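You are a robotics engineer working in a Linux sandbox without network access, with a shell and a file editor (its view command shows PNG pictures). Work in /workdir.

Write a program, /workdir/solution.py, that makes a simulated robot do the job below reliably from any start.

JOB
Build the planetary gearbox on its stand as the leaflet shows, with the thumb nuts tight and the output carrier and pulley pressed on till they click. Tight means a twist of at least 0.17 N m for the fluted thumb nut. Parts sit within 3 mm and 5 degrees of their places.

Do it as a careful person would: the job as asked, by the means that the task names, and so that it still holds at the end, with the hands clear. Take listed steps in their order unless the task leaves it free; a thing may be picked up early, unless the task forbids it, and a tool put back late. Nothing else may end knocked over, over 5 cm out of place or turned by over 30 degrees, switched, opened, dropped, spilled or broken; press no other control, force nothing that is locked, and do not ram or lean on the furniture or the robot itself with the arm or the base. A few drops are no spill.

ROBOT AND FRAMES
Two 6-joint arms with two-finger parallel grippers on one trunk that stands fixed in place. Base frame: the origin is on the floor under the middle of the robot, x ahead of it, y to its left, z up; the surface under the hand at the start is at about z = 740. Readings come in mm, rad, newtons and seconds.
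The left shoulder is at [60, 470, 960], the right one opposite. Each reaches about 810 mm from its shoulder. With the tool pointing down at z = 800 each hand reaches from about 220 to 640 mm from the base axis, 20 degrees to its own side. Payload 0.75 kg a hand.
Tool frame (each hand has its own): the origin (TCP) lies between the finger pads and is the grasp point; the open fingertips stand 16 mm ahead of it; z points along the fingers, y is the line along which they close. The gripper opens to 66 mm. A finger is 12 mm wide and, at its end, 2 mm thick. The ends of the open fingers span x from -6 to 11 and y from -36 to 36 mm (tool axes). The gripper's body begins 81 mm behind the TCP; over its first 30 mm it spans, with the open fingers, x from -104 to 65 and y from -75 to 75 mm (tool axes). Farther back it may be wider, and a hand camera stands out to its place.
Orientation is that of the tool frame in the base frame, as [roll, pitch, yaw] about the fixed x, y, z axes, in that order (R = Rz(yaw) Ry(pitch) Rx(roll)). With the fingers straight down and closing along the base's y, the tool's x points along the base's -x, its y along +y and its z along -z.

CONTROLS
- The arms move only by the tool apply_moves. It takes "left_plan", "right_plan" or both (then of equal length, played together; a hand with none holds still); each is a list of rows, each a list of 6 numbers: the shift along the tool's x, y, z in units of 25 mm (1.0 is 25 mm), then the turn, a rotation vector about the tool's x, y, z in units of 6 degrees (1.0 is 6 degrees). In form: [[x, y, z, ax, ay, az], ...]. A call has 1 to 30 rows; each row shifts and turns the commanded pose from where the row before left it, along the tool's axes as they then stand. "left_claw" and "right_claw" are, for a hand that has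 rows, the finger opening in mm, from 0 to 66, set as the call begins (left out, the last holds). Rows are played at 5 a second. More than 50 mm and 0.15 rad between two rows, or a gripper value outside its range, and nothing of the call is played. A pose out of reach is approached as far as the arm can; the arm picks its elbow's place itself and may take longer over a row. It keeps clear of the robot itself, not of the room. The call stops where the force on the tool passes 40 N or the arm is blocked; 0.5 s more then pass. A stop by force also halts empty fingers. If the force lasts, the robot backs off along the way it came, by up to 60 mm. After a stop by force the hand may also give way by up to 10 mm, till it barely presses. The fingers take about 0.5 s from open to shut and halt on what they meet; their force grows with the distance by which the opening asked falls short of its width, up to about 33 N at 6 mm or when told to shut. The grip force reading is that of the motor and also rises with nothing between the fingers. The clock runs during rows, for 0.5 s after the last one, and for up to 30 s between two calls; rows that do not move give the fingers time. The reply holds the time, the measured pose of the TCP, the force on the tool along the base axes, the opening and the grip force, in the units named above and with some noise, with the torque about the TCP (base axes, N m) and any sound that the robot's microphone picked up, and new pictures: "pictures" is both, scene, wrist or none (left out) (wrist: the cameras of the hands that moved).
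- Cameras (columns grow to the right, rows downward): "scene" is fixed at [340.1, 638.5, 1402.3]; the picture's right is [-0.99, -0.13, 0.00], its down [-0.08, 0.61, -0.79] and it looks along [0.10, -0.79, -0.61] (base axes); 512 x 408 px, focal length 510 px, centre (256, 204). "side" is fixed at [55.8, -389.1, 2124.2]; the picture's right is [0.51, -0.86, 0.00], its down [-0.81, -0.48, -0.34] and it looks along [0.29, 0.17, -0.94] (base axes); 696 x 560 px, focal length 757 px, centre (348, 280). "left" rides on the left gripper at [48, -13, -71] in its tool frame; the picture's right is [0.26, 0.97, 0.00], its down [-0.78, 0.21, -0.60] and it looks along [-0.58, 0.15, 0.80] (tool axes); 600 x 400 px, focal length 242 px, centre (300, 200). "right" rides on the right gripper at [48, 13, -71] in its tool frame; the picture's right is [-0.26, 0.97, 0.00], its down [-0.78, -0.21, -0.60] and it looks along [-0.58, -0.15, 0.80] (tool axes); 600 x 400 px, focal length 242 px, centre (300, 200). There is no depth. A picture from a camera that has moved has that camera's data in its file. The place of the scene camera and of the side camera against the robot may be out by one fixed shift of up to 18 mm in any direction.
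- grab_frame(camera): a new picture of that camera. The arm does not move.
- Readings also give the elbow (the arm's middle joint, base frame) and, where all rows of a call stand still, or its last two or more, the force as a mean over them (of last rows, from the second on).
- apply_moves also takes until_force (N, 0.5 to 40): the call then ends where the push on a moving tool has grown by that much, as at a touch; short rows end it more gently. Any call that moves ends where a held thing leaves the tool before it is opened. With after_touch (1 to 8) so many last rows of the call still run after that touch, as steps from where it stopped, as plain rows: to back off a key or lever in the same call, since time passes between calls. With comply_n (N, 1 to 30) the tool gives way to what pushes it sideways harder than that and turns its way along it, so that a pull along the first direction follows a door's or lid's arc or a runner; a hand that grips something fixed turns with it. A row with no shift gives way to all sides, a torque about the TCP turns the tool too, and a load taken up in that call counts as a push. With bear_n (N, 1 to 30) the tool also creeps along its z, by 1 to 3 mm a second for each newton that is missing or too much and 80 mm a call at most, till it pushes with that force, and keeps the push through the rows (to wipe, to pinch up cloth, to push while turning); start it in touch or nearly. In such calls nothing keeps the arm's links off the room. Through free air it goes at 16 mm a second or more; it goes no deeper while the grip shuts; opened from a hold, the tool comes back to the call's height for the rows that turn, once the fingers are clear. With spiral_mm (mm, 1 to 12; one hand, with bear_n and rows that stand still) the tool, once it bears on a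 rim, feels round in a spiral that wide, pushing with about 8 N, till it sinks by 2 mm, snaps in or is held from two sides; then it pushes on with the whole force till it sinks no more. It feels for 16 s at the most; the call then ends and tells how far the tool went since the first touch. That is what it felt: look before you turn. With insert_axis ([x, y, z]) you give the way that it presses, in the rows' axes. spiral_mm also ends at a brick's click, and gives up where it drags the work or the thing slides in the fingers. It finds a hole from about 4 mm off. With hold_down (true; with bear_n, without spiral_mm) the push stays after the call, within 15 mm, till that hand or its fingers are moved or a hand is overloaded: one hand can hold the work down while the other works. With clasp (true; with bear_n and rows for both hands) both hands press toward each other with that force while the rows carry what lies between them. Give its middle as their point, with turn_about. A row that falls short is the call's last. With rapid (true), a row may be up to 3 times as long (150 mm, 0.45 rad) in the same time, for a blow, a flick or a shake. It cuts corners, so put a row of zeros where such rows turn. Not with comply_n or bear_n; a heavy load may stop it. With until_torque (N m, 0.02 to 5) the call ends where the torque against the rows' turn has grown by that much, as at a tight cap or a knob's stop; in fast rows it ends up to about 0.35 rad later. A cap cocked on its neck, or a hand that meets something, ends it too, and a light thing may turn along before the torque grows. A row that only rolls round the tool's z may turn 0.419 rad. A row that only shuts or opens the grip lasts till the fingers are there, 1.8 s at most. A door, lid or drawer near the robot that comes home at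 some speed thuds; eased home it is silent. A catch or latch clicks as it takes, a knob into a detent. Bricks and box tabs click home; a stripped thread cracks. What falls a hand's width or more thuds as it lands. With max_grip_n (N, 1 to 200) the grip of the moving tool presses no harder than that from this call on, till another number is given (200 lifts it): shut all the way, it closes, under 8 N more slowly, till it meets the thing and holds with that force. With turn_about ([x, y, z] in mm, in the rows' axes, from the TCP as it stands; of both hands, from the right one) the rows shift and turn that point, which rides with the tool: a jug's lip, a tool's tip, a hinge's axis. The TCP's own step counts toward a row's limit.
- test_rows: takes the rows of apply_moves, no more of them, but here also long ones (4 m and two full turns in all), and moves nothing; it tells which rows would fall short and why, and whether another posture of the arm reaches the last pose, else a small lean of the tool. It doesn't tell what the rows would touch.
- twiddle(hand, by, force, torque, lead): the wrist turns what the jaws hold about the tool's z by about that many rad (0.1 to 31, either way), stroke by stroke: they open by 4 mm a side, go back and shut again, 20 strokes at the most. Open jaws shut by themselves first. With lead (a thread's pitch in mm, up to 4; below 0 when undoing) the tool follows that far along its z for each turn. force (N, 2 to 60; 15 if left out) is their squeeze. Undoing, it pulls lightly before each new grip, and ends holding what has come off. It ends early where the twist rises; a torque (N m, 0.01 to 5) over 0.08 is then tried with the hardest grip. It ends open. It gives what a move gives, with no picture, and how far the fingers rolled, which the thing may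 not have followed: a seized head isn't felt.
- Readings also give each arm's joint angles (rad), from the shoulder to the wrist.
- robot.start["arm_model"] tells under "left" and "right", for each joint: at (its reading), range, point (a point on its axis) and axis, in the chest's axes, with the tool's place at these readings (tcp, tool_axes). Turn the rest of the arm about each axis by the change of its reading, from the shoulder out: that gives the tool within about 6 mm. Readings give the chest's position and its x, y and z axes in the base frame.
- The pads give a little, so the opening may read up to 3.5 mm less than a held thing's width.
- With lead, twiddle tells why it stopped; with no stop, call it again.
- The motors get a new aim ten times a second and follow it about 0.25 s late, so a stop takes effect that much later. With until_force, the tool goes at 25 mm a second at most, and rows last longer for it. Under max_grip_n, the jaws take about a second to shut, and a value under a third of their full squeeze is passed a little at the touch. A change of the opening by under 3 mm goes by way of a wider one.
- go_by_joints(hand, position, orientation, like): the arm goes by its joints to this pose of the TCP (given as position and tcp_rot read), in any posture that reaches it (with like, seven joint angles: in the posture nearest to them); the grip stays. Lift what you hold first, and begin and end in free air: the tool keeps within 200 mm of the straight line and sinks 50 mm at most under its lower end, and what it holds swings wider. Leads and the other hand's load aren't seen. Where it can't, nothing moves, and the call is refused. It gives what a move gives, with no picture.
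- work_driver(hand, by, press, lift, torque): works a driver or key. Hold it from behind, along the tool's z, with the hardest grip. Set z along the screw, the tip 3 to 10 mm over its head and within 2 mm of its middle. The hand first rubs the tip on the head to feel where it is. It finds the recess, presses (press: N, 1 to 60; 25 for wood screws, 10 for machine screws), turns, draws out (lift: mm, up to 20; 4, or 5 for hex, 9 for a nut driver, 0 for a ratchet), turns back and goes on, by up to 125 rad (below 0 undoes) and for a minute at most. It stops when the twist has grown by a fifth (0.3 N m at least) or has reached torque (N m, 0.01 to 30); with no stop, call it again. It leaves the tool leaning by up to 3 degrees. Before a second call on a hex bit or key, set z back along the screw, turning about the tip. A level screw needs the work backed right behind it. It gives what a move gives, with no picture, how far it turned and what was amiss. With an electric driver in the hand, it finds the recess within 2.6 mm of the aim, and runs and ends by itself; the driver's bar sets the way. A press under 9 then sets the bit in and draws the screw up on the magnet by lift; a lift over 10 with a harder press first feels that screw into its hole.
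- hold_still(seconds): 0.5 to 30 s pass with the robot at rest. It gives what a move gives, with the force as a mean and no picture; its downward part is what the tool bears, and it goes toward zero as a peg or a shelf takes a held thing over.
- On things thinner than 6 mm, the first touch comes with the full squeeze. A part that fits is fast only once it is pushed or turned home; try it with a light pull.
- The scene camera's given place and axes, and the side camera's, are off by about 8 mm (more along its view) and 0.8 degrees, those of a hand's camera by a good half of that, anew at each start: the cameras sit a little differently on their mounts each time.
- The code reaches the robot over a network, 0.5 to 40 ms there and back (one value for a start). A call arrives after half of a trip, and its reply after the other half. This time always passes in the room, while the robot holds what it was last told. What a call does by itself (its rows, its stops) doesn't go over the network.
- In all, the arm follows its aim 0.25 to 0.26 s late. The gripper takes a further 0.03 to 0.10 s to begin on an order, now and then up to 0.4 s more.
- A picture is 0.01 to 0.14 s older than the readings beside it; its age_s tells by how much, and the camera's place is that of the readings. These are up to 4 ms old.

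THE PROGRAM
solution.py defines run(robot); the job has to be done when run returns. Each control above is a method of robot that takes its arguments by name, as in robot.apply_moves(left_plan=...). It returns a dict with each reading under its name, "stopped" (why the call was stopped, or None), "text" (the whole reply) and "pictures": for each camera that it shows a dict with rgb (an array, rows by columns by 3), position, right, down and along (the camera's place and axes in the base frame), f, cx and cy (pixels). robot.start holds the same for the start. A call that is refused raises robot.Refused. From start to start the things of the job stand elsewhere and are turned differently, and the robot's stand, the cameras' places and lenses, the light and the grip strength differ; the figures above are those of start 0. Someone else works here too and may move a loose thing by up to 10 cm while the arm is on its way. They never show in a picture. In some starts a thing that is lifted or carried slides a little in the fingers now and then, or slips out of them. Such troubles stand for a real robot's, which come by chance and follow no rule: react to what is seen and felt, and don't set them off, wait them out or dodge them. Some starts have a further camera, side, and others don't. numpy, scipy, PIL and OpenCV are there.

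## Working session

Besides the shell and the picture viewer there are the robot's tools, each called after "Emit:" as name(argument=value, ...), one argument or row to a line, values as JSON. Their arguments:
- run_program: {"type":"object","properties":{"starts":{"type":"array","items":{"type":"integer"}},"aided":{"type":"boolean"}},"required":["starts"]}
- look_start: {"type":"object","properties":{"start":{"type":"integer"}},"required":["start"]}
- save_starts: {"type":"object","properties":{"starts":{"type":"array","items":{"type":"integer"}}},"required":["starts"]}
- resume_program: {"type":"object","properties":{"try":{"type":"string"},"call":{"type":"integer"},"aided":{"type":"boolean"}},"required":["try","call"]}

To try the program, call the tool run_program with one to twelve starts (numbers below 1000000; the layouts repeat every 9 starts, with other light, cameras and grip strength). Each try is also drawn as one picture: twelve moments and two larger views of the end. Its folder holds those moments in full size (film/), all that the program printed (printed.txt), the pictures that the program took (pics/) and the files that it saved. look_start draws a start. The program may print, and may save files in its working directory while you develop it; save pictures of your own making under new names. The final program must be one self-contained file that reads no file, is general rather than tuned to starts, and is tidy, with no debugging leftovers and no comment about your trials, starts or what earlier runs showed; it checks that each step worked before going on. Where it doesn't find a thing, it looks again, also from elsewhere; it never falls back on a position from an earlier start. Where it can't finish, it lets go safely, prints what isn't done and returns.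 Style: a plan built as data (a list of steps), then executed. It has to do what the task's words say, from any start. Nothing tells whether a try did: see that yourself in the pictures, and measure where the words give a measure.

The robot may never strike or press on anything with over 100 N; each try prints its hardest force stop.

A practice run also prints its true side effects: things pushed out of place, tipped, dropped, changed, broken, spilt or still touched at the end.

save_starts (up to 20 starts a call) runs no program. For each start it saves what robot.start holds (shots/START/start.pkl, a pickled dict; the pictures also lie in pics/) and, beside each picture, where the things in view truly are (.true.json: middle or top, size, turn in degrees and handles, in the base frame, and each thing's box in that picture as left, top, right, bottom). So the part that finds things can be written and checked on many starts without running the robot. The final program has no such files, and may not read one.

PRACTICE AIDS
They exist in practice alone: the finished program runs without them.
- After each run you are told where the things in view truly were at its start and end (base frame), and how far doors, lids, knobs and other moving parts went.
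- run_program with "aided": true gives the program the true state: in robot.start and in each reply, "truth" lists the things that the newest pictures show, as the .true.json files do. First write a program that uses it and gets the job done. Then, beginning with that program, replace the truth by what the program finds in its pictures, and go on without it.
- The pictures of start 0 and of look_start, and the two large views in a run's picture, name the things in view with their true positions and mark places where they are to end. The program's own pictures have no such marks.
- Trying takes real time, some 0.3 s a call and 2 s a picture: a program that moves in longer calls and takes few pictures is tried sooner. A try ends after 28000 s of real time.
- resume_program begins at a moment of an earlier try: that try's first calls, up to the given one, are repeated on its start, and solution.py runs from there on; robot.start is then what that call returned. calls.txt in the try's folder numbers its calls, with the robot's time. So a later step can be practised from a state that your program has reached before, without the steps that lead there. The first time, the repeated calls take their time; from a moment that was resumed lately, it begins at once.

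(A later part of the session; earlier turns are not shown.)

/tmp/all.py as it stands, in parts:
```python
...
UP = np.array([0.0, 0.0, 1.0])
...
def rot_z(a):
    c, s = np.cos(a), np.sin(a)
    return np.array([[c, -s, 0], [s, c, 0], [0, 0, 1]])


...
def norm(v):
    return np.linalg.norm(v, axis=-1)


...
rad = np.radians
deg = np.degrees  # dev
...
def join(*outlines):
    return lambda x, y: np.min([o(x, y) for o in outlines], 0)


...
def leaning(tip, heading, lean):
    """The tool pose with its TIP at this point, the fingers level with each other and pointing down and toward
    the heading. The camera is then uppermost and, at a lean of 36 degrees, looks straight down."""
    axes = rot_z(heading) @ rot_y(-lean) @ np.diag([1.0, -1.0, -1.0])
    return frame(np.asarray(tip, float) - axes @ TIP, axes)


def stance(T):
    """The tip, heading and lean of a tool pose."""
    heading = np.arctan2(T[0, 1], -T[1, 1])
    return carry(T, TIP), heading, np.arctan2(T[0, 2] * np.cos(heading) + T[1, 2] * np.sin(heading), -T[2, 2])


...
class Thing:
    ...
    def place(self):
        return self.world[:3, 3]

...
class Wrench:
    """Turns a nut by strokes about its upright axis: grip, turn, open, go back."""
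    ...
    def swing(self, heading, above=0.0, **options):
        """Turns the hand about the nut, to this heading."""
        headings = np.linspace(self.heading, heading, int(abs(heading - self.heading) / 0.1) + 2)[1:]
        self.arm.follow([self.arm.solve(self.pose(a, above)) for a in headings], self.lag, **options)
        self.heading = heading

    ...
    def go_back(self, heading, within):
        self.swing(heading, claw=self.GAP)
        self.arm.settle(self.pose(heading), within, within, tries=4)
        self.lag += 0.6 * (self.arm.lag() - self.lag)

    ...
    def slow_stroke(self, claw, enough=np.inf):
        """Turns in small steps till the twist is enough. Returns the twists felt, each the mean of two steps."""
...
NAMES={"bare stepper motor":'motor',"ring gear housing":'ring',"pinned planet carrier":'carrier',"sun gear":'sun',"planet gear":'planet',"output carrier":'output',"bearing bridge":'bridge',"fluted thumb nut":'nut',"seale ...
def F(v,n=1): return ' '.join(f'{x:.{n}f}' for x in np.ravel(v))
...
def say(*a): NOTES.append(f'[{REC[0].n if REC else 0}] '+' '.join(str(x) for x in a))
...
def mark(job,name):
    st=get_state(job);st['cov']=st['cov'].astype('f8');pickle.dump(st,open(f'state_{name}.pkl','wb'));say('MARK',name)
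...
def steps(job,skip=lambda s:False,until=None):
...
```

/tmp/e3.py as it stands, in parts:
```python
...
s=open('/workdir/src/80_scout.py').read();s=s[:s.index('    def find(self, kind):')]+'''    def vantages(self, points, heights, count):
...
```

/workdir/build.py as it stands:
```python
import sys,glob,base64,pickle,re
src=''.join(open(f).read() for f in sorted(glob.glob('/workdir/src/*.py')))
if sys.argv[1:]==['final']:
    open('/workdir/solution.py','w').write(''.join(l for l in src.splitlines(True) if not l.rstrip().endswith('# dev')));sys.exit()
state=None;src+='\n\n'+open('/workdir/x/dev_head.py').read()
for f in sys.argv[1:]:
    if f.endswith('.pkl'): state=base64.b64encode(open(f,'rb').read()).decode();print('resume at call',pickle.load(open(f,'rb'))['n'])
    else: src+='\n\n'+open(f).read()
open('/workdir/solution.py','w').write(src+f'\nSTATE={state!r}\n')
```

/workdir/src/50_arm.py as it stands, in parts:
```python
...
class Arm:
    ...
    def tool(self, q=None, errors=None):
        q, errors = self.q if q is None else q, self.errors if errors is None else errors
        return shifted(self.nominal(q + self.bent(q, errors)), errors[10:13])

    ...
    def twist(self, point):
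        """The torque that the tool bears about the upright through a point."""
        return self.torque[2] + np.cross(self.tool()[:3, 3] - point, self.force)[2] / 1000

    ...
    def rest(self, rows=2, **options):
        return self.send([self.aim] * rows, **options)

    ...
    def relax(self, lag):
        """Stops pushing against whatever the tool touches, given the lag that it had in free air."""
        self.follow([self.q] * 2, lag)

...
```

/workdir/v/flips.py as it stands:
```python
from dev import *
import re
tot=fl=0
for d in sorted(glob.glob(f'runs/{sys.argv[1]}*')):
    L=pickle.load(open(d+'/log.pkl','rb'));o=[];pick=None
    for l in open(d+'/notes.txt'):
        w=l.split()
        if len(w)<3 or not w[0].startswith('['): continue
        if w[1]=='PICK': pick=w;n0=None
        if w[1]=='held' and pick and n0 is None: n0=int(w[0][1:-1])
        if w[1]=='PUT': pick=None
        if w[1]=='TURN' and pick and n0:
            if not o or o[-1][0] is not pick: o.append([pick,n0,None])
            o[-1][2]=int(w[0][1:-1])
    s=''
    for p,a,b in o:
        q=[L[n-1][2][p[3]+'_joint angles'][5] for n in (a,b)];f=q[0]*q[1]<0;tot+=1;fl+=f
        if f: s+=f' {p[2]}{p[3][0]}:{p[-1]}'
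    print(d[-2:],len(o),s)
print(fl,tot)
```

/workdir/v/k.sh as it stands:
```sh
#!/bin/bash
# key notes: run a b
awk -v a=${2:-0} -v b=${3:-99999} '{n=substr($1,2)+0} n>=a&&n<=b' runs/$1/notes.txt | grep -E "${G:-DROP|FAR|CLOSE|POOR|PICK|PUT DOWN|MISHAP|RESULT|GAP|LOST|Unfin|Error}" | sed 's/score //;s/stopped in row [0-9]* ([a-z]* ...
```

```bash
cd /workdir && for d in runs/039_start*; do echo "${d: -3} T: $(grep -h TIGHT $d/notes.txt | awk '{printf "%s/%s ",$3,$4}') H: $(grep -h HEARD $d/notes.txt | cut -d' ' -f3- | cut -c1-42 | sort | uniq -c | tr -s ' ' | tr '\n' ';' | cut -c1-230)"; grep -h "MISHAP\|STOP\|LOST\|BEND\|GAP\|Unfin" $d/notes.txt | cut -c1-110; done; ./py v/flips.py 039 | tail -1
```

```text
100 T: 0.23/-0.02 0.30/0.08 0.28/0.00  H:  2 snap;
[893] STOP right None ["can't take that pose from this posture; short by 19.0 mm and 0.07 rad)"] 0.32 0.75 1.0
[894] STOP right None ["can't take that pose from this posture; short by 26.0 mm and 0.07 rad)"] 0.32 0.74 1.1
[1454] STOP right stopped in row 4 (right hand): the held thing left the tool; the commanded pose is now the m
101 T: 0.29/0.22 0.28/-0.10 0.31/-0.01  H:  2 snap;
[67] STOP left None ["an't take that pose from this posture; short by 11.0 mm and 0.052 rad)"] -0.55 -0.07 2.3
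[87] STOP right None ["an't take that pose from this posture; short by 15.0 mm and 0.087 rad)"] 0.94 0.69 1.20
[92] MISHAP it was not where it had been seen
[206] STOP right None ["can't take that pose from this posture; short by 16.0 mm and 0.07 rad)"] 0.57 0.13 1.9
[1461] STOP right None ["can't take that pose from this posture; short by 5.0 mm and 0.052 rad)"] 0.68 0.55 1.
[1748] STOP right None ["can't take that pose from this posture; short by 4.0 mm and 0.017 rad)"] 0.48 0.49 1.
[1795] STOP right stopped in row 4 (right hand): the held thing left the tool; the commanded pose is now the m
102 T: 0.25/-0.00 0.28/0.02 0.27/0.21  H:  2 snap;
[225] MISHAP it was not where it had been seen
[958] STOP right None ['nt 6 at its end (1 is at the shoulder); short by 9.0 mm and 0.052 rad)'] 0.40 0.76 1.0
[959] STOP right None ['nt 6 at its end (1 is at the shoulder); short by 24.0 mm and 0.07 rad)'] 0.39 0.74 1.0
[960] STOP right None ["an't take that pose from this posture; short by 31.0 mm and 0.087 rad)"] 0.39 0.74 1.0
103 T: 0.28/0.05 0.29/-0.22 0.27/0.05  H:  2 snap;
[861] STOP right None ['nt 6 at its end (1 is at the shoulder); short by 14.0 mm and 0.07 rad)'] 0.55 0.57 1.3
104 T: 0.33/0.25 0.36/0.14 0.28/0.00  H:  2 snap;
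[1676] STOP right None ["can't take that pose from this posture; short by 5.0 mm and 0.052 rad)"] 0.74 0.55 1.
105 T: 0.30/-0.05 0.27/-0.31 0.28/0.06  H:  2 snap;
[91] STOP left None ["can't take that pose from this posture; short by 5.0 mm and 0.017 rad)"] -0.52 0.02 2.16
[126] MISHAP it was not where it had been seen
[295] GAP 0.0
[296] MISHAP the fingers did not close on it
[1149] STOP right None ["can't take that pose from this posture; short by 19.0 mm and 0.07 rad)"] 0.42 0.80 0.
[1150] STOP right None ['t 6 at its end (1 is at the shoulder); short by 19.0 mm and 0.052 rad)'] 0.42 0.77 1.
[1441] STOP right None ["can't take that pose from this posture; short by 3.0 mm and 0.052 rad)"] 0.66 0.54 1.
[1759] STOP right None ['int 6 at its end (1 is at the shoulder); short by 7.0 mm and 0.07 rad)'] 0.72 0.57 1.
106 T: 0.33/0.42 0.31/-0.13 0.27/-0.06  H:  2 snap;
[906] STOP right None ['nt 6 at its end (1 is at the shoulder); short by 5.0 mm and 0.035 rad)'] 0.51 0.89 0.8
[907] STOP right None ['nt 6 at its end (1 is at the shoulder); short by 24.0 mm and 0.07 rad)'] 0.50 0.87 0.8
107 T: 0.30/0.22 0.34/0.20 0.29/0.33  H:  2 snap;
[32] MISHAP it was not where it had been seen
[1513] STOP right None ["can't take that pose from this posture; short by 4.0 mm and 0.052 rad)"] 0.73 0.66 1.
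[1514] STOP right None ['nt 6 at its end (1 is at the shoulder); short by 9.0 mm and 0.035 rad)'] 0.74 0.63 1.
108 T: 0.28/0.14 0.31/0.33 0.28/0.57  H:  2 snap;
[716] STOP right None ["can't take that pose from this posture; short by 7.0 mm and 0.035 rad)"] 0.34 0.72 1.1
[928] STOP right None ["can't take that pose from this posture; short by 5.0 mm and 0.035 rad)"] 0.68 0.36 1.6
[1061] MISHAP it was not where it had been seen
[1126] STOP right None ["can't take that pose from this posture; short by 15.0 mm and 0.07 rad)"] 0.51 0.39 1.
[1177] STOP right None ["can't take that pose from this posture; short by 7.0 mm and 0.017 rad)"] 0.48 0.07 2.
[1221] STOP right None ["can't take that pose from this posture; short by 5.0 mm and 0.052 rad)"] 0.70 0.34 1.
109 T: 0.27/0.48 0.30/-0.02 0.32/-0.05  H:  2 snap;
[856] STOP right None ["an't take that pose from this posture; short by 18.0 mm and 0.052 rad)"] 0.30 0.78 1.0
[857] STOP right None ["can't take that pose from this posture; short by 28.0 mm and 0.07 rad)"] 0.30 0.77 1.0
[858] STOP right None ["can't take that pose from this posture; short by 29.0 mm and 0.07 rad)"] 0.30 0.77 1.0
110 T: 0.28/-0.27 0.30/-0.25 0.28/0.05  H:  2 snap;
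[64] STOP left None ["an't take that pose from this posture; short by 11.0 mm and 0.052 rad)"] -0.56 -0.05 2.2
[1010] STOP right None ['nt 6 at its end (1 is at the shoulder); short by 4.0 mm and 0.017 rad)'] 0.70 0.29 1.
[1617] STOP right None ["can't take that pose from this posture; short by 5.0 mm and 0.052 rad)"] 0.69 0.55 1.
111 T: 0.27/-0.39 0.30/-0.05 0.29/-0.03  H:  2 snap;
[164] MISHAP it can't be brought to its place as it is held
[164] MISHAP it can't be brought to its place as it is held
[283] MISHAP it was not made out in the fingers
[1118] STOP right None ["can't take that pose from this posture; short by 5.0 mm and 0.017 rad)"] 0.65 0.24 1.
[1579] STOP right None ["can't take that pose from this posture; short by 7.0 mm and 0.035 rad)"] 0.43 0.73 1.
[1580] STOP right None ["an't take that pose from this posture; short by 18.0 mm and 0.052 rad)"] 0.43 0.72 1.
3 193
```

View /workdir/runs/039_start105/film.png

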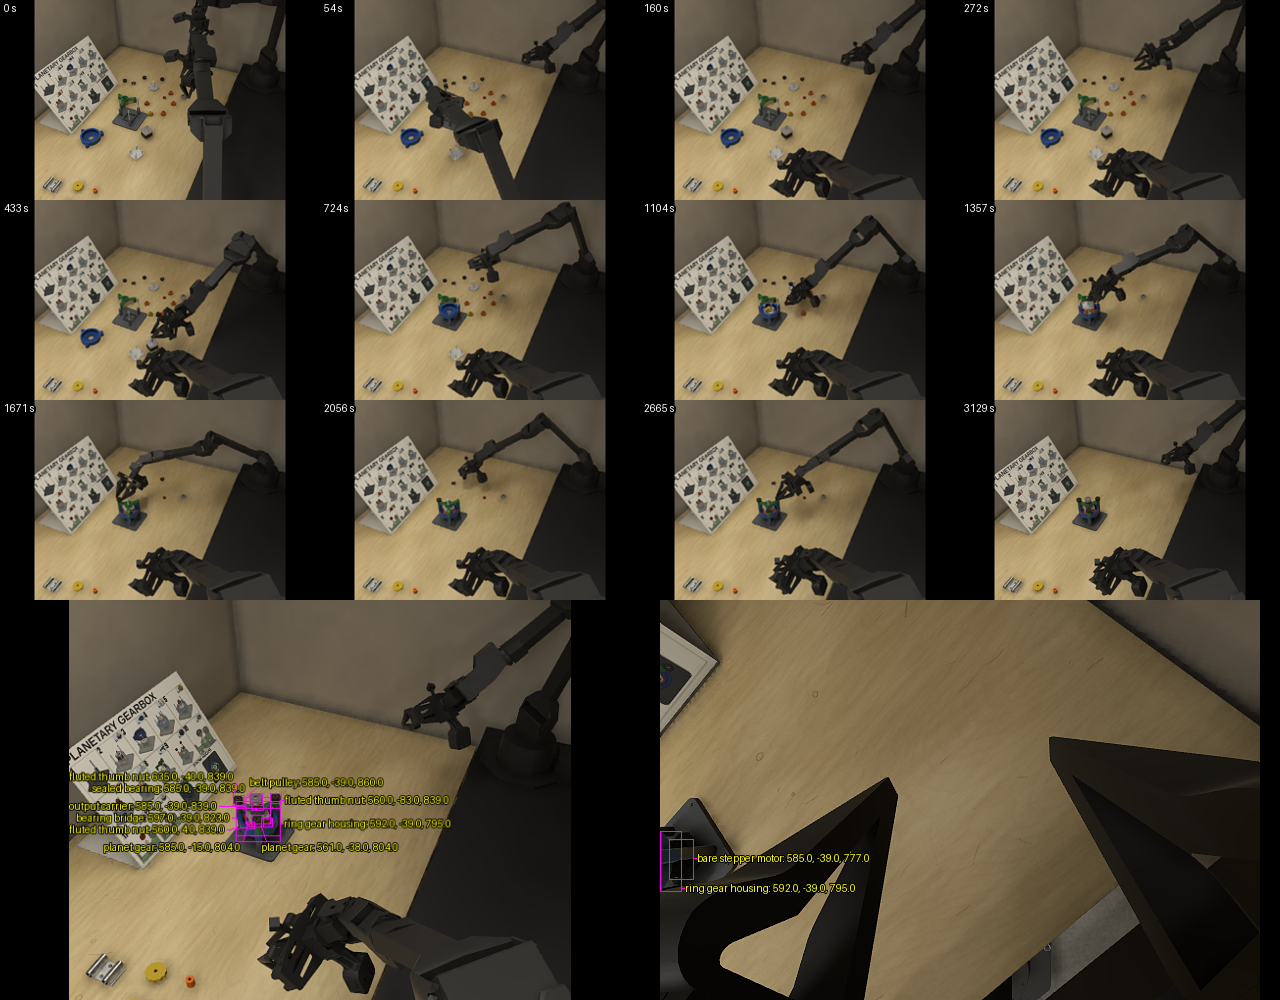

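```bash
cd /workdir && for r in 036 037; do for d in runs/${r}_start*; do echo -n "${d##*start}:$(grep -c 'slipped\|not in the fingers' $d/notes.txt) "; done; echo; done; grep -h "slow\|TIGHT\|SWING" runs/039_start100/notes.txt | head -12 | cut -c1-140;  grep -h "slow\|TIGHT\|SWING" runs/039_start102/notes.txt | head -9 | cut -c1-140; G="." W=170 v/k.sh 039_start100 885 903 | head -20
```

```text
0:0 1:0 2:0 3:0 4:0 5:0 6:0 7:0 8:0 
27:0 28:0 29:0 3:0 30:1 31:0 32:2 33:0 34:0 35:0 36:2 37:0 
[513] SWING right 50.0 73.7 55.7
[756] slow 30.0 0.13 0.12 0.11 0.13 0.13 0.10 0.09 0.10
[768] slow 0 0.12 0.10 0.12 0.12 0.14 0.11 0.11 0.08
[796] slow 0 0.15 0.11 0.16 0.15 0.04 0.11 0.10 0.09
[820] slow 0 0.16 0.17 0.15 0.18 0.14 0.19 0.22 0.12
[844] slow 0 0.23 0.27 0.18 0.28 0.32 0.32 0.33 0.30
[860] slow 0 0.38 0.32 0.26 0.24 0.23 0.30 0.27 0.36
[874] slow 0 0.31 0.37 0.31 0.26 0.25 0.24 0.26 0.31
[890] slow 0 0.26 0.25 0.27 0.24 0.24 0.28 0.19 0.29
[890] TIGHT 0.23 -0.02
[928] SWING left 46.0 6.9 -38.1
[1063] slow 30.0 0.17 0.11 0.14 0.08 0.10 0.09 0.07 0.05 0.11 0.05 0.05 0.02 0.04 0.04 0.06 0.01 0.04 0.05 0.02
[533] SWING right 50.0 70.4 55.4
[807] slow 30.0 0.05 0.09 0.10 0.13 0.08 0.07 0.06
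[818] slow 0 0.12 0.10 0.17 0.07 0.09 0.04 0.11
[844] slow 0 0.13 0.10 0.11 0.10 0.10 0.13 0.04
[870] slow 0 0.12 -0.04 0.09 0.06 0.03 0.08 -0.04
[895] slow 0 0.12 0.14 0.08 0.11 0.07 0.07 0.06
[920] slow 0 0.33 0.22 0.27 0.22 0.31 0.32 0.31
[931] slow 0 0.26 0.29 0.30 0.23 0.31 0.26 0.28
[942] slow 0 0.33 0.28 0.27 0.25 0.20 0.28 0.28
[890] slow 0 0.26 0.25 0.27 0.24 0.24 0.28 0.19 0.29
[890] TIGHT 0.23 -0.02
[892] MARK nut0_tighten
[892] PICK nut right -5.6 42.0 roll 0.0 23.0 40.0 13.7
[893] STOP right None ["can't take that pose from this posture; short by 19.0 mm and 0.07 rad)"] 0.32 0.75 1.09 1.36 0.02 1.70
[894] STOP right None ["can't take that pose from this posture; short by 26.0 mm and 0.07 rad)"] 0.32 0.74 1.10 1.35 0.01 1.71
[896] look right pul:0.74/0.7 bea:0.80/0.6 nut:0.73/1.4 col:0.78/1.4 jit 0.2 0.2 0.1
[899] look right nut:0.75/1.2 jit 0.0 0.2 0.1
[902] look right nut:0.75/1.5 jit -0.2 0.2 -0.0
```

```bash
cd /workdir && cat v/k.sh; G="PICK|GAP|MISHAP|FAR|CLOSE|ENTER|POOR|PUT|forget|TURN|found|held" W=150 v/k.sh 039_start105 85 360 | head -50; G="PICK|GAP|MISHAP|FAR|CLOSE|ENTER|POOR|PUT|forget|TURN|found|held|shifted" W=150 v/k.sh 039_start111 130 300 | head -50
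```

```text
#!/bin/bash
# key notes: run a b
awk -v a=${2:-0} -v b=${3:-99999} '{n=substr($1,2)+0} n>=a&&n<=b' runs/$1/notes.txt | grep -E "${G:-DROP|FAR|CLOSE|POOR|PICK|PUT DOWN|MISHAP|RESULT|GAP|LOST|Unfin|Error}" | sed 's/score //;s/stopped in row [0-9]* ([a-z]* hand): //;s/; the commanded pose is now the measured one//' | cut -c1-${W:-130}
[120] PICK motor right 33.1 38.0 roll -0.1 4.8 21.8 7.3
[126] forget motor 468.6 21.3 740.1
[126] MISHAP it was not where it had been seen
[129] found motor 415.4 77.1 740.0 55.0 0.71
[129] PICK motor right 25.0 42.0 roll -0.0 4.8 21.8 7.5
[143]  held True off -177.3 118.0 13.7 | 0.3 1.0 56.1 F 1.6 4.1 -4.5 push -3.7 gap 4.5 
[144] TURN 5.2 58.9 42.3
[146]  held True off -1.0 -0.7 113.1 | -0.0 0.2 0.3 F -3.0 -2.1 -2.8 push -3.0 gap 4.5 
[146] TURN 10.6 58.8 42.3
[148]  held True off 0.2 -1.7 77.5 | -0.2 0.0 0.1 F -0.1 -0.3 -1.5 push -1.6 gap 4.5 
[150]  held True off -1.4 1.9 17.9 | 0.3 0.1 -0.0 F 0.5 0.3 -1.5 push -1.5 gap 4.5 
[156]  held True off -2.4 -1.5 11.5 | -0.5 1.0 0.2 F -3.4 -2.2 -2.3 push -3.1 gap 4.5 
[170] POOR 3.4 12.1 8.0
[170] PICK ring left -13.2 42.0 roll -0.0 9.4 26.4 12.1
[185]  held True off 99.0 181.3 -19.4 | -0.3 -0.1 108.6 F 5.0 -2.8 -2.7 push -1.1 gap 8.6 
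[186] PUT DOWN 5.1 440.0 0.0 tilt 0.0 0.0 -30.9 41.1 14
[188]  held True off -149.1 41.1 109.0 | -0.5 -0.1 90.5 F 2.9 -3.5 -1.5 push -1.3 gap 8.6 
[190]  held True off -147.4 43.2 -16.8 | 0.2 -0.0 91.0 F 0.2 -0.4 0.4 push 0.5 gap 8.6 
[200] forget ring 441.6 -3.0 740.7
[210] FAR ring 442 -3 0.91/0.74 at 435 3 751 tilt 0
[223] CLOSE ring 0.96/0.72 at 435 3 751 tilt 0
[223] ENTER ring 0.00/0.00 at 435 3 751 tilt 0
[223] PICK ring right -19.1 38.0 roll -0.0 9.4 26.4 11.2
[238]  held True off -151.0 42.1 -15.7 | -0.0 -0.3 91.5 F 2.4 4.5 -3.2 push -1.6 gap 8.6 
[239] TURN 9.5 9.3 37.9
[241]  held True off 3.0 -2.7 106.4 | 0.2 0.1 -0.5 F -3.6 -3.3 -0.6 push -1.0 gap 8.6 
[241] TURN 10.5 9.5 37.8
[243]  held True off -3.4 4.2 74.2 | 0.2 -0.4 0.4 F 0.6 0.6 0.6 push 0.6 gap 8.6 
[245]  held True off -0.7 -0.6 63.6 | -0.2 -0.1 -0.1 F 0.7 0.7 0.3 push 0.2 gap 8.6 
[251]  held True off -0.7 -0.9 59.1 | -0.4 0.2 -0.4 F -1.5 -1.2 -0.8 push -1.0 gap 8.6 
[284] PICK carrier right -40.6 38.0 roll -0.0 6.8 23.8 12.4
[295] GAP 0.0
[296] forget carrier 587.9 -309.5 740.4
[296] MISHAP the fingers did not close on it
[299] found output 587.8 -309.3 740.0 29.3 0.75
[307] FAR carrier 588 -309 0.21/0.48 at 582 -305 755 tilt 0
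[320] CLOSE carrier 0.23/0.47 at 582 -305 755 tilt 0
[352] FAR carrier 466 139 1.02/0.71 at 457 139 755 tilt 0
[130] FAR ring 673 128 0.85/0.72 at 665 126 750 tilt 0
[143] CLOSE ring 0.98/0.68 at 665 126 750 tilt 0
[143] ENTER ring 0.00/0.00 at 665 126 750 tilt 0
[143] PICK ring left 21.3 50.0 roll 0.0 9.4 26.4 7.4
[163] shifted? 0.24 1.33 0.72 4.7 4.1 -0.1 -0.5 0.8 -9.6
[163]  held True off 73.6 165.8 -14.0 | -0.6 -0.8 141.7 F 4.9 -4.1 -3.1 push -1.4 gap 10.1 
[164] TURN -inf 119.8 49.0
[164] MISHAP it can't be brought to its place as it is held
[164] TURN -inf -0.2 49.0
[164] MISHAP it can't be brought to its place as it is held
[164] PUT DOWN 6.9 660.0 130.0 tilt 0.0 0.0 -0.5 49.0 2
[166] shifted? 0.35 4.21 0.71 -1.5 -2.0 -0.3 -0.9 0.4 3.5
[166]  held True off 77.3 164.1 105.1 | -1.4 -0.0 123.2 F 4.6 -3.2 -1.8 push -1.5 gap 9.4 
[168]  held True off 76.4 165.8 -9.3 | -1.0 -0.4 123.3 F -3.1 2.1 0.8 push -0.2 gap 9.4 
[177] forget ring 666.1 130.8 741.8
[188] FAR ring 666 131 0.87/0.72 at 660 128 750 tilt 0
[201] CLOSE ring 0.98/0.69 at 660 128 750 tilt 0
[201] ENTER ring 0.00/0.00 at 660 128 750 tilt 0
[201] PICK ring left -4.5 50.0 roll 0.0 9.4 21.4 7.8
[219] shifted? 0.34 1.41 0.71 -2.8 1.1 -0.2 -0.5 -0.2 -5.2
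[219]  held True off 71.6 168.2 -15.6 | -0.3 0.1 0.5 F 3.5 -2.4 -3.2 push -2.1 gap 9.1 
[220] TURN 4.7 -4.5 49.8
[222]  held True off -1.5 -4.9 108.7 | -0.6 0.0 -0.1 F -3.6 5.0 -0.7 push -1.1 gap 9.1 
[222] TURN 4.7 -4.5 49.7
[224]  held True off 1.8 2.7 72.7 | 0.1 -0.2 0.2 F 0.3 -0.6 0.6 push 0.5 gap 9.1 
[226]  held True off 0.2 1.8 60.2 | 0.4 0.4 -0.1 F -3.2 3.9 -0.0 push -0.8 gap 9.1 
[232]  held True off 0.7 -0.1 63.9 | -0.1 0.0 0.2 F -3.4 4.2 -0.6 push -1.2 gap 9.1 
[264] PICK carrier left 49.3 46.0 roll -0.1 6.8 23.8 11.4
[280]  held True off -163.2 205.8 -19.0 | 0.8 -0.9 73.5 F 2.1 -3.3 -2.3 push -0.7 gap 5.2 
[281] TURN 11.6 -24.3 45.0
[283] shifted? 0.70 6.61 0.70 -0.1 1.3 -0.2 -0.2 0.3 3.7
[283]  held False off -0.6 -1.1 99.9 | -0.8 0.3 0.1 F -3.5 4.0 0.1 push -0.3 gap 5.2 
[283] MISHAP it was not made out in the fingers
[283] TURN 11.6 -24.2 45.0
[285] shifted? 0.68 5.04 0.70 -0.0 1.2 -0.2 -0.2 0.3 3.7
[285]  held True off 1.1 0.5 99.6 | -0.7 0.1 3.9 F -3.6 4.2 -0.1 push -0.5 gap 5.2 
[285] TURN 11.9 -28.0 45.2
[287]  held True off -0.4 -2.1 33.2 | -0.1 0.2 -0.1 F -0.1 0.1 1.1 push 1.0 gap 5.2 
[289]  held True off 0.3 -1.2 26.5 | -0.2 0.1 -0.1 F 0.2 -0.4 0.9 push 0.9 gap 5.2 
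[292]  held True off 0.1 0.7 23.3 | -0.1 0.1 0.2 F -3.2 4.1 0.5 push -0.3 gap 5.2 
```

```bash
cd /workdir && cat > v/tight.py <<'E'
import glob,sys,numpy as np
for d in sorted(glob.glob(f'runs/{sys.argv[1]}*')):
    n=0
    for l in open(d+'/notes.txt'):
        w=l.split()
        if len(w)<2: continue
        if w[1]=='SWING': sw=w[2][0]+' '+' '.join(f'{float(x):.0f}' for x in w[3:]);S=[]
        if w[1]=='slow': S.append(np.array(w[3:],float))
        if w[1]=='TIGHT':
            fr=np.median(S[0]);st=[s-fr for s in S[1:] if np.convolve(s,[.5,.5],'valid').max()-fr>.12]
            if len(sys.argv)<3 or str(n) in sys.argv[2]: print(d[-3:],n,sw,f'fr {fr:.2f} sd {np.std(np.diff(S[0]))/1.41:.3f} best {w[2]} |',' '.join(f'{len(s)}:{s[-4:].mean():.2f}' for s in st))
            n+=1
E
python3 v/tight.py 039; python3 v/tight.py 037 0
```

```text
100 0 r 50 74 56 fr 0.11 sd 0.011 best 0.23 | 8:0.20 8:0.18 8:0.15 8:0.14
100 1 l 46 7 -38 fr 0.05 sd 0.024 best 0.30 | 2:0.31
100 2 r 42 105 42 fr 0.11 sd 0.023 best 0.28 | 19:0.19 8:0.26
101 0 r 50 71 56 fr 0.09 sd 0.029 best 0.29 | 5:0.24
101 1 l 50 6 -39 fr 0.09 sd 0.017 best 0.28 | 19:-0.02 4:0.23
101 2 r 42 102 42 fr 0.09 sd 0.025 best 0.31 | 19:0.15 4:0.25
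102 0 r 50 70 55 fr 0.08 sd 0.021 best 0.25 | 7:0.21 7:0.19 7:0.17 7:0.15
102 1 l 50 9 -36 fr 0.09 sd 0.024 best 0.28 | 4:0.24
102 2 r 46 104 41 fr 0.11 sd 0.024 best 0.27 | 19:0.14 3:0.25
103 0 r 50 73 55 fr 0.09 sd 0.009 best 0.28 | 8:0.27
103 1 l 50 5 -38 fr 0.06 sd 0.018 best 0.29 | 2:0.29
103 2 r 42 104 42 fr 0.10 sd 0.024 best 0.27 | 8:0.23
104 0 r 50 69 56 fr 0.11 sd 0.027 best 0.33 | 6:0.20 6:0.22 2:0.31
104 1 l 46 8 -38 fr 0.06 sd 0.027 best 0.36 | 4:0.29
104 2 r 46 103 42 fr 0.12 sd 0.027 best 0.28 | 6:0.26
105 0 r 50 71 55 fr 0.11 sd 0.028 best 0.30 | 2:0.29
105 1 l 50 6 -39 fr 0.10 sd 0.021 best 0.27 | 3:0.23
105 2 r 46 104 42 fr 0.11 sd 0.021 best 0.28 | 12:0.26
106 0 r 50 70 54 fr 0.08 sd 0.018 best 0.33 | 2:0.32
106 1 l 50 7 -39 fr 0.11 sd 0.020 best 0.31 | 2:0.31
106 2 r 46 104 41 fr 0.11 sd 0.023 best 0.27 | 7:0.26
107 0 r 50 75 55 fr 0.09 sd 0.048 best 0.30 | 2:0.29
107 1 l 50 8 -38 fr 0.08 sd 0.051 best 0.34 | 19:0.02 19:0.00 19:0.18 2:0.33
107 2 r 42 106 43 fr 0.09 sd 0.015 best 0.29 | 13:0.27
108 0 r 50 99 57 fr 0.12 sd 0.021 best 0.28 | 10:0.27
108 1 r 42 37 -28 fr 0.06 sd 0.019 best 0.31 | 10:0.28
108 2 r 38 117 42 fr 0.11 sd 0.035 best 0.28 | 8:0.25
109 0 r 50 74 56 fr 0.10 sd 0.014 best 0.27 | 8:0.19 4:0.28
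109 1 l 46 7 -38 fr 0.07 sd 0.021 best 0.30 | 3:0.27
109 2 r 42 105 42 fr 0.11 sd 0.027 best 0.32 | 4:0.30
110 0 r 50 71 56 fr 0.10 sd 0.015 best 0.28 | 7:0.13 7:0.23
110 1 l 50 6 -39 fr 0.09 sd 0.022 best 0.30 | 6:0.27
110 2 r 42 102 42 fr 0.10 sd 0.029 best 0.28 | 3:0.26
111 0 r 50 71 57 fr 0.08 sd 0.008 best 0.27 | 6:0.15 6:0.16 6:0.17 2:0.27
111 1 l 50 9 -38 fr 0.10 sd 0.037 best 0.30 | 2:0.28
111 2 r 46 103 42 fr 0.10 sd 0.020 best 0.29 | 7:0.24
t27 0 r 42 95 56 fr 0.11 sd 0.027 best 0.28 | 16:0.24 7:0.22
t28 0 r 50 74 54 fr 0.08 sd 0.016 best 0.42 | 8:0.30
t29 0 r 50 71 56 fr 0.08 sd 0.020 best 0.29 | 3:0.29
rt3 0 r 50 70 55 fr 0.09 sd 0.011 best 0.28 | 7:0.18 7:0.21 2:0.29
t30 0 r 50 71 56 fr 0.07 sd 0.031 best 0.30 | 2:0.31
t31 0 r 50 73 55 fr 0.12 sd 0.029 best 0.27 | 4:0.24
t32 0 r 50 70 56 fr 0.12 sd 0.108 best 0.28 | 4:0.28
t33 0 r 50 71 56 fr 0.10 sd 0.007 best 0.30 | 6:0.20 2:0.30
t34 0 r 50 70 55 fr 0.08 sd 0.016 best 0.27 | 2:0.28
t35 0 r 50 75 55 fr 0.10 sd 0.025 best 0.27 | 2:0.28
t36 0 r 50 98 56 fr 0.13 sd 0.015 best 0.27 | 5:0.27
t37 0 r 50 74 56 fr 0.11 sd 0.040 best 0.31 | 8:0.21 8:0.12 2:0.31
```

```bash
cd /workdir && cat > x/t.py <<'E'
def true_yaw(w):
    w.arm.rest(pictures='wrist');ts=[t for t in w.arm.reply.get('truth',[]) if NAMES.get(t['name'])=='nut' and norm(np.array(t['centre'][:2])-w.nut.place[:2])<25]
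    return f"{ts[0]['yaw']:.0f}" if ts else '?'
Wrench.along=0.0;Wrench.up=0.0
def _pose(self,heading,above=0.0):
    return leaning(self.nut.place+UP*(self.PINCH+above+self.up)+rot_z(heading)@[self.along,0,0],heading,self.lean)
Wrench.pose=_pose
def _slow(self,claw,enough=np.inf):
    self.go_back(self.first,within=1.0);y0=true_yaw(self)
    self.arm.rest(claw=claw);y1=true_yaw(self);t0=self.arm.twist(self.nut.place)
    felt,stroke=[],min(self.first-self.last,rad(45));h0=stance(self.arm.tool())[1];gaps=[self.arm.gap];ys=[]
    for k,heading in enumerate(np.linspace(self.first,self.first-stroke,int(stroke/rad(2.5))+2)[1:]):
        self.swing(heading);felt.append(self.arm.twist(self.nut.place));gaps.append(self.arm.gap)
        if k%2 and not claw: ys.append(true_yaw(self))
        if len(felt)>1 and np.mean(felt[-2:])>enough: break
    h1=stance(self.arm.tool())[1];gf=self.arm.reply[self.arm.side+'_gripper_force']
    self.arm.relax(self.lag);self.arm.rest(claw=self.GAP)
    say('slow',claw,self.along,self.up,f't0 {t0:.2f} |',F(felt,2),'| yaw',y0,y1,*ys,true_yaw(self),'| hand',F(deg([h0,h1]),0),'gap',F(gaps[::2]),'gf',gf)
    return np.convolve(felt,[.5,.5],'valid')
Wrench.slow_stroke=_slow
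_sd=Wrench.screw_down
def _screw(self):
    _sd(self);mark(self.builder,f'exp{self.builder.number}')
    for self.along,self.up in ((0,0),(2.5,0),(-2.5,0),(5,0),(-5,0),(0,-1.5),(0,2.5),(2.5,-1.5),(-2.5,-1.5),(0,0)):
        self.slow_stroke(0,0.6)
    self.slow_stroke(self.GAP)
Wrench.screw_down=_screw
def main(job): steps(job,until=lambda s:s==('fit','nut',1))
E
./py build.py x/t.py runs/039_start100/state_nut0_fit.pkl; ./py build.py x/t.py runs/039_start102/state_nut0_fit.pkl;  grep -h "slow" runs/039_start10[012]/notes.txt | awk 'NF>20' | cut -c1-130 | head -20; ./py build.py x/t.py runs/039_start100/state_nut0_fit.pkl
```

```text
resume at call 513
resume at call 533
[1063] slow 30.0 0.17 0.11 0.14 0.08 0.10 0.09 0.07 0.05 0.11 0.05 0.05 0.02 0.04 0.04 0.06 0.01 0.04 0.05 0.02
[1086] slow 0 0.13 0.11 0.13 0.12 0.11 0.08 0.12 0.06 0.09 0.04 0.09 0.08 0.06 0.05 0.05 0.08 0.07 -0.04 0.05
[1117] slow 0 0.15 0.14 0.14 0.09 0.10 0.11 0.11 0.11 0.10 0.11 0.11 0.09 0.10 0.05 0.05 0.03 0.06 0.05 0.02
[1282] slow 30.0 0.13 0.16 0.12 0.11 0.11 0.11 0.14 0.14 0.11 0.13 0.12 0.06 0.11 0.07 0.08 0.07 0.06 0.04 0.12
[1306] slow 0 0.16 0.15 0.10 0.15 0.15 0.12 0.16 0.16 0.12 0.11 0.08 0.12 0.10 0.09 0.08 0.16 0.10 0.06 0.07
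[1335] slow 0 0.31 0.39 0.32 0.34 0.33 0.42 0.31 0.35 0.34 0.26 0.28 0.21 0.24 0.27 0.27 0.26 0.36 0.31 0.26
[1337] slow 30.0 0.12 0.10 0.10 0.12 0.11 0.11 0.09 0.12 0.08 0.10 0.08 0.09 0.05 0.04 0.06 0.07 0.08 0.06 0.00
[1363] slow 0 0.14 0.17 0.15 0.14 0.16 0.13 0.13 0.11 0.12 0.10 0.15 0.11 0.06 0.13 0.11 0.11 0.09 0.09 0.09
[1399] slow 0 0.19 0.22 0.20 0.17 0.15 0.13 0.18 0.17 0.13 0.14 0.13 0.12 0.09 0.10 0.09 0.11 0.05 0.07 0.03
[1577] slow 30.0 0.12 0.12 0.15 0.16 0.17 0.10 0.07 0.14 0.08 0.11 0.11 0.07 0.06 0.06 0.09 0.08 0.08 0.03 0.05
[1604] slow 0 0.16 0.19 0.16 0.14 0.18 0.13 0.19 0.10 0.14 0.09 0.20 0.12 0.13 0.07 0.10 0.09 0.12 0.10 0.08
[1634] slow 0 0.19 0.15 0.16 0.19 0.12 0.14 0.10 0.19 0.17 0.15 0.19 0.07 0.06 0.09 0.05 0.09 0.07 0.07 0.08
[1663] slow 0 0.30 0.30 0.35 0.32 0.30 0.28 0.27 0.29 0.25 0.27 0.31 0.23 0.32 0.32 0.33 0.28 0.25 0.27 0.17
[1135] slow 30.0 0.14 0.14 0.11 0.14 0.11 0.08 0.11 0.14 0.12 0.09 0.06 0.13 0.08 0.07 0.05 0.07 0.01 0.04 0.03
[1158] slow 0 0.12 0.15 0.16 0.16 0.16 0.14 0.16 0.12 0.08 0.07 0.11 0.11 0.10 0.16 0.07 0.11 0.10 0.01 0.10
[1189] slow 0 0.13 0.14 0.20 0.14 0.12 0.10 0.11 0.12 0.10 0.10 0.16 0.11 0.08 0.08 0.09 0.11 0.06 0.04 0.00
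[1362] slow 30.0 0.15 0.15 0.15 0.15 0.12 0.15 0.11 0.11 0.15 0.10 0.09 0.07 0.11 0.07 0.09 0.05 0.09 0.01 0.01
[1386] slow 0 0.13 0.15 0.14 0.14 0.17 0.10 0.13 0.12 0.04 0.13 0.03 0.16 0.06 0.09 0.08 0.11 0.10 0.13 0.08
[1416] slow 0 0.16 0.14 0.15 0.15 0.12 0.13 0.15 0.14 0.20 0.16 0.18 0.17 0.22 0.20 0.20 0.22 0.23 0.24 0.31
resume at call 513
```

Emit:
resume_program(
  try="039_start100",
  call=513,
  aided=true,
)

```text
start 100: the program ran to its end; ended at 1508 s after 636 calls; force stops 0; side effects: none; picture: runs/040_start100/film.png
truly, at the start (base frame, mm): sun gear middle [466.0, -68.0, 749.0], turned -94.0 degrees; bare stepper motor middle [391.0, 6.0, 771.0], turned -89.0 degrees; ring gear housing middle [695.0, 153.0, 751.0], turned -89.0 degrees; pinned planet carrier middle [466.0, 134.0, 755.0], turned -54.0 degrees; bearing bridge middle [657.0, -191.0, 758.0], turned -79.0 degrees; sealed bearing middle [734.0, -298.0, 744.0], turned -114.0 degrees; spacer collar middle [619.0, -384.0, 744.0], turned -124.0 degrees; planet gear middle [470.0, -130.0, 749.0], turned 84.0 degrees; planet gear middle [384.0, -215.0, 749.0], turned 109.0 degrees; planet gear middle [558.0, -133.0, 749.0], turned 38.0 degrees; planet gear middle [527.0, -227.0, 749.0], turned 108.0 degrees; output carrier middle [633.0, -305.0, 765.0], turned -61.0 degrees; belt pulley middle [495.0, -365.0, 748.0], turned -61.0 degrees; fluted thumb nut middle [747.0, -395.0, 748.0], turned -66.0 degrees; fluted thumb nut middle [628.0, -449.0, 748.0], turned -123.0 degrees; fluted thumb nut middle [443.0, -391.0, 748.0], turned -114.0 degrees
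truly, at the end (base frame, mm): sun gear middle [585.0, -40.0, 804.0], turned -92.0 degrees; bare stepper motor middle [585.0, -40.0, 777.0], turned -90.0 degrees; ring gear housing middle [592.0, -40.0, 795.0], turned -90.0 degrees; pinned planet carrier middle [585.0, -40.0, 805.0], turned -90.0 degrees; bearing bridge middle [597.0, -39.0, 823.0], turned -90.0 degrees; sealed bearing middle [734.0, -298.0, 744.0], turned -114.0 degrees; spacer collar middle [619.0, -384.0, 744.0], turned -124.0 degrees; planet gear middle [585.0, -16.0, 804.0], turned 44.0 degrees; planet gear middle [561.0, -40.0, 804.0], turned 135.0 degrees; planet gear middle [609.0, -40.0, 804.0], turned 45.0 degrees; planet gear middle [585.0, -64.0, 804.0], turned 135.0 degrees; output carrier middle [585.0, -40.0, 839.0], turned 0.0 degrees; belt pulley middle [495.0, -365.0, 748.0], turned -61.0 degrees; fluted thumb nut middle [747.0, -395.0, 748.0], turned -66.0 degrees; fluted thumb nut middle [628.0, -449.0, 748.0], turned -123.0 degrees; fluted thumb nut middle [635.0, -40.0, 839.0], turned -135.0 degrees
```

```bash
cd /workdir; grep -h "slow\|TIGHT\|spun\|Err" runs/040_start100/notes.txt | cut -c1-175 | tail -28
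```

```text
[554] spun 5.28 truth [635.0, -40.0, 844.0] yaw 154.0 tilt 0
[619] spun 3.81 truth [635.0, -40.0, 843.0] yaw -21.0 tilt 0
[681] spun 2.45 truth [635.0, -40.0, 841.0] yaw 157.0 tilt 0
[743] spun 1.07 truth [635.0, -40.0, 840.0] yaw -24.0 tilt 0
[777] spun 0.14 truth [635.0, -40.0, 839.0] yaw 46.0 tilt 0
[793] slow 30.0 0.0 0.0 t0 -0.11 | 0.10 0.11 0.10 0.10 0.12 0.09 0.12 0.07 | yaw 47 47 47 | hand 74 56 gap 29.9 29.9 29.9 29.9 29.9 gf 0.1
[812] slow 0 0.0 0.0 t0 0.03 | 0.12 0.13 0.15 0.08 0.12 0.10 0.13 0.11 | yaw 47 46 42 37 32 28 28 | hand 74 57 gap 22.9 22.9 22.9 22.9 22.9 gf 24.1
[824] spun -0.23 truth [635.0, -40.0, 839.0] yaw -63.0 tilt 0
[843] slow 0 0.0 0.0 t0 -0.03 | 0.15 0.12 0.16 0.12 0.16 0.15 0.13 0.11 | yaw -63 -65 -69 -74 -78 -82 -82 | hand 74 56 gap 22.5 22.5 22.5 22.5 22.5 gf 23.6
[855] spun -0.31 truth [635.0, -40.0, 839.0] yaw -109.0 tilt 0
[874] slow 0 0.0 0.0 t0 -0.05 | 0.30 0.28 0.21 0.19 0.24 0.39 0.35 0.37 | yaw -109 -109 -109 -109 -111 -113 -113 | hand 74 56 gap 22.5 22.5 22.5 22.7 22.7 gf 24.2
[893] slow 0 0.0 0.0 t0 -0.01 | 0.41 0.32 0.32 0.26 0.24 0.24 0.29 0.31 | yaw -113 -113 -115 -115 -116 -116 -116 | hand 75 56 gap 22.7 22.5 22.5 22.5 22.7 gf 23.9
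[912] slow 0 0.0 0.0 t0 -0.06 | 0.35 0.36 0.31 0.32 0.27 0.25 0.20 0.28 | yaw -116 -116 -116 -117 -117 -117 -117 | hand 74 56 gap 22.7 22.5 22.7 22.5 22.7 gf 24.1
[931] slow 0 0.0 0.0 t0 -0.05 | 0.16 0.17 0.32 0.35 0.20 0.28 0.16 0.26 | yaw -117 -117 -118 -118 -118 -118 -118 | hand 74 56 gap 22.7 22.7 22.5 22.5 22.3 gf 23.6
[931] TIGHT 0.26 -0.31
[950] slow 0 0 0 t0 0.01 | 0.33 0.39 0.31 0.38 0.34 0.27 0.22 0.23 | yaw -118 -118 -119 -119 -119 -120 -120 | hand 74 57 gap 22.7 22.7 22.5 22.5 22.7 gf 24.0
[969] slow 0 2.5 0 t0 -0.15 | 0.37 0.37 0.36 0.35 0.34 0.30 0.23 0.22 | yaw -120 -119 -120 -120 -121 -121 -121 | hand 74 56 gap 22.7 22.7 22.7 22.7 22.5 gf 24.0
[988] slow 0 -2.5 0 t0 -0.04 | 0.29 0.28 0.29 0.34 0.34 0.28 0.30 0.23 | yaw -121 -121 -121 -121 -122 -122 -122 | hand 74 56 gap 22.7 22.7 22.7 22.5 22.5 gf 24.0
[1007] slow 0 5 0 t0 -0.04 | 0.22 0.29 0.31 0.29 0.35 0.25 0.24 0.20 | yaw -122 -122 -122 -122 -123 -123 -123 | hand 74 56 gap 22.9 22.7 22.7 22.7 22.7 gf 23.9
[1026] slow 0 -5 0 t0 -0.02 | 0.28 0.30 0.31 0.30 0.35 0.34 0.29 0.27 | yaw -123 -123 -123 -123 -123 -123 -123 | hand 74 57 gap 22.5 22.7 22.5 22.3 22.3 gf 24.0
[1045] slow 0 0 -1.5 t0 0.09 | 0.27 0.31 0.39 0.33 0.30 0.40 0.33 0.32 | yaw -123 -123 -123 -124 -124 -124 -124 | hand 74 57 gap 22.9 22.9 22.7 22.7 22.5 gf 24.0
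[1068] slow 0 0 2.5 t0 -0.09 | 0.23 0.23 0.23 0.25 0.31 0.30 0.26 0.28 | yaw -124 -124 -124 -124 -125 -125 -125 | hand 74 56 gap 22.9 22.9 22.7 22.5 22.5 gf 23.3
[1091] slow 0 2.5 -1.5 t0 0.13 | 0.19 0.20 0.25 0.27 0.25 0.23 0.25 0.33 | yaw -125 -125 -126 -129 -131 -135 -135 | hand 74 56 gap 22.9 22.9 22.9 22.7 22.7 gf 24.0
[1111] slow 0 -2.5 -1.5 t0 0.01 | 0.36 0.34 0.29 0.24 0.20 0.21 0.20 0.25 | yaw -135 -135 -135 -135 -135 -135 -135 | hand 74 56 gap 22.9 22.9 22.9 22.9 22.7 gf 23.4
[1130] slow 0 0 0 t0 0.10 | 0.28 0.30 0.22 0.24 0.16 0.27 0.20 0.29 | yaw -135 -135 -135 -135 -135 -135 -135 | hand 74 56 gap 22.9 22.9 22.9 22.9 22.7 gf 24.1
[1147] slow 30.0 0 0 t0 -0.10 | 0.07 0.09 0.10 0.12 0.06 0.10 0.10 0.05 | yaw -135 -135 -135 | hand 74 56 gap 29.7 29.7 29.7 29.7 29.7 gf 0.1
```

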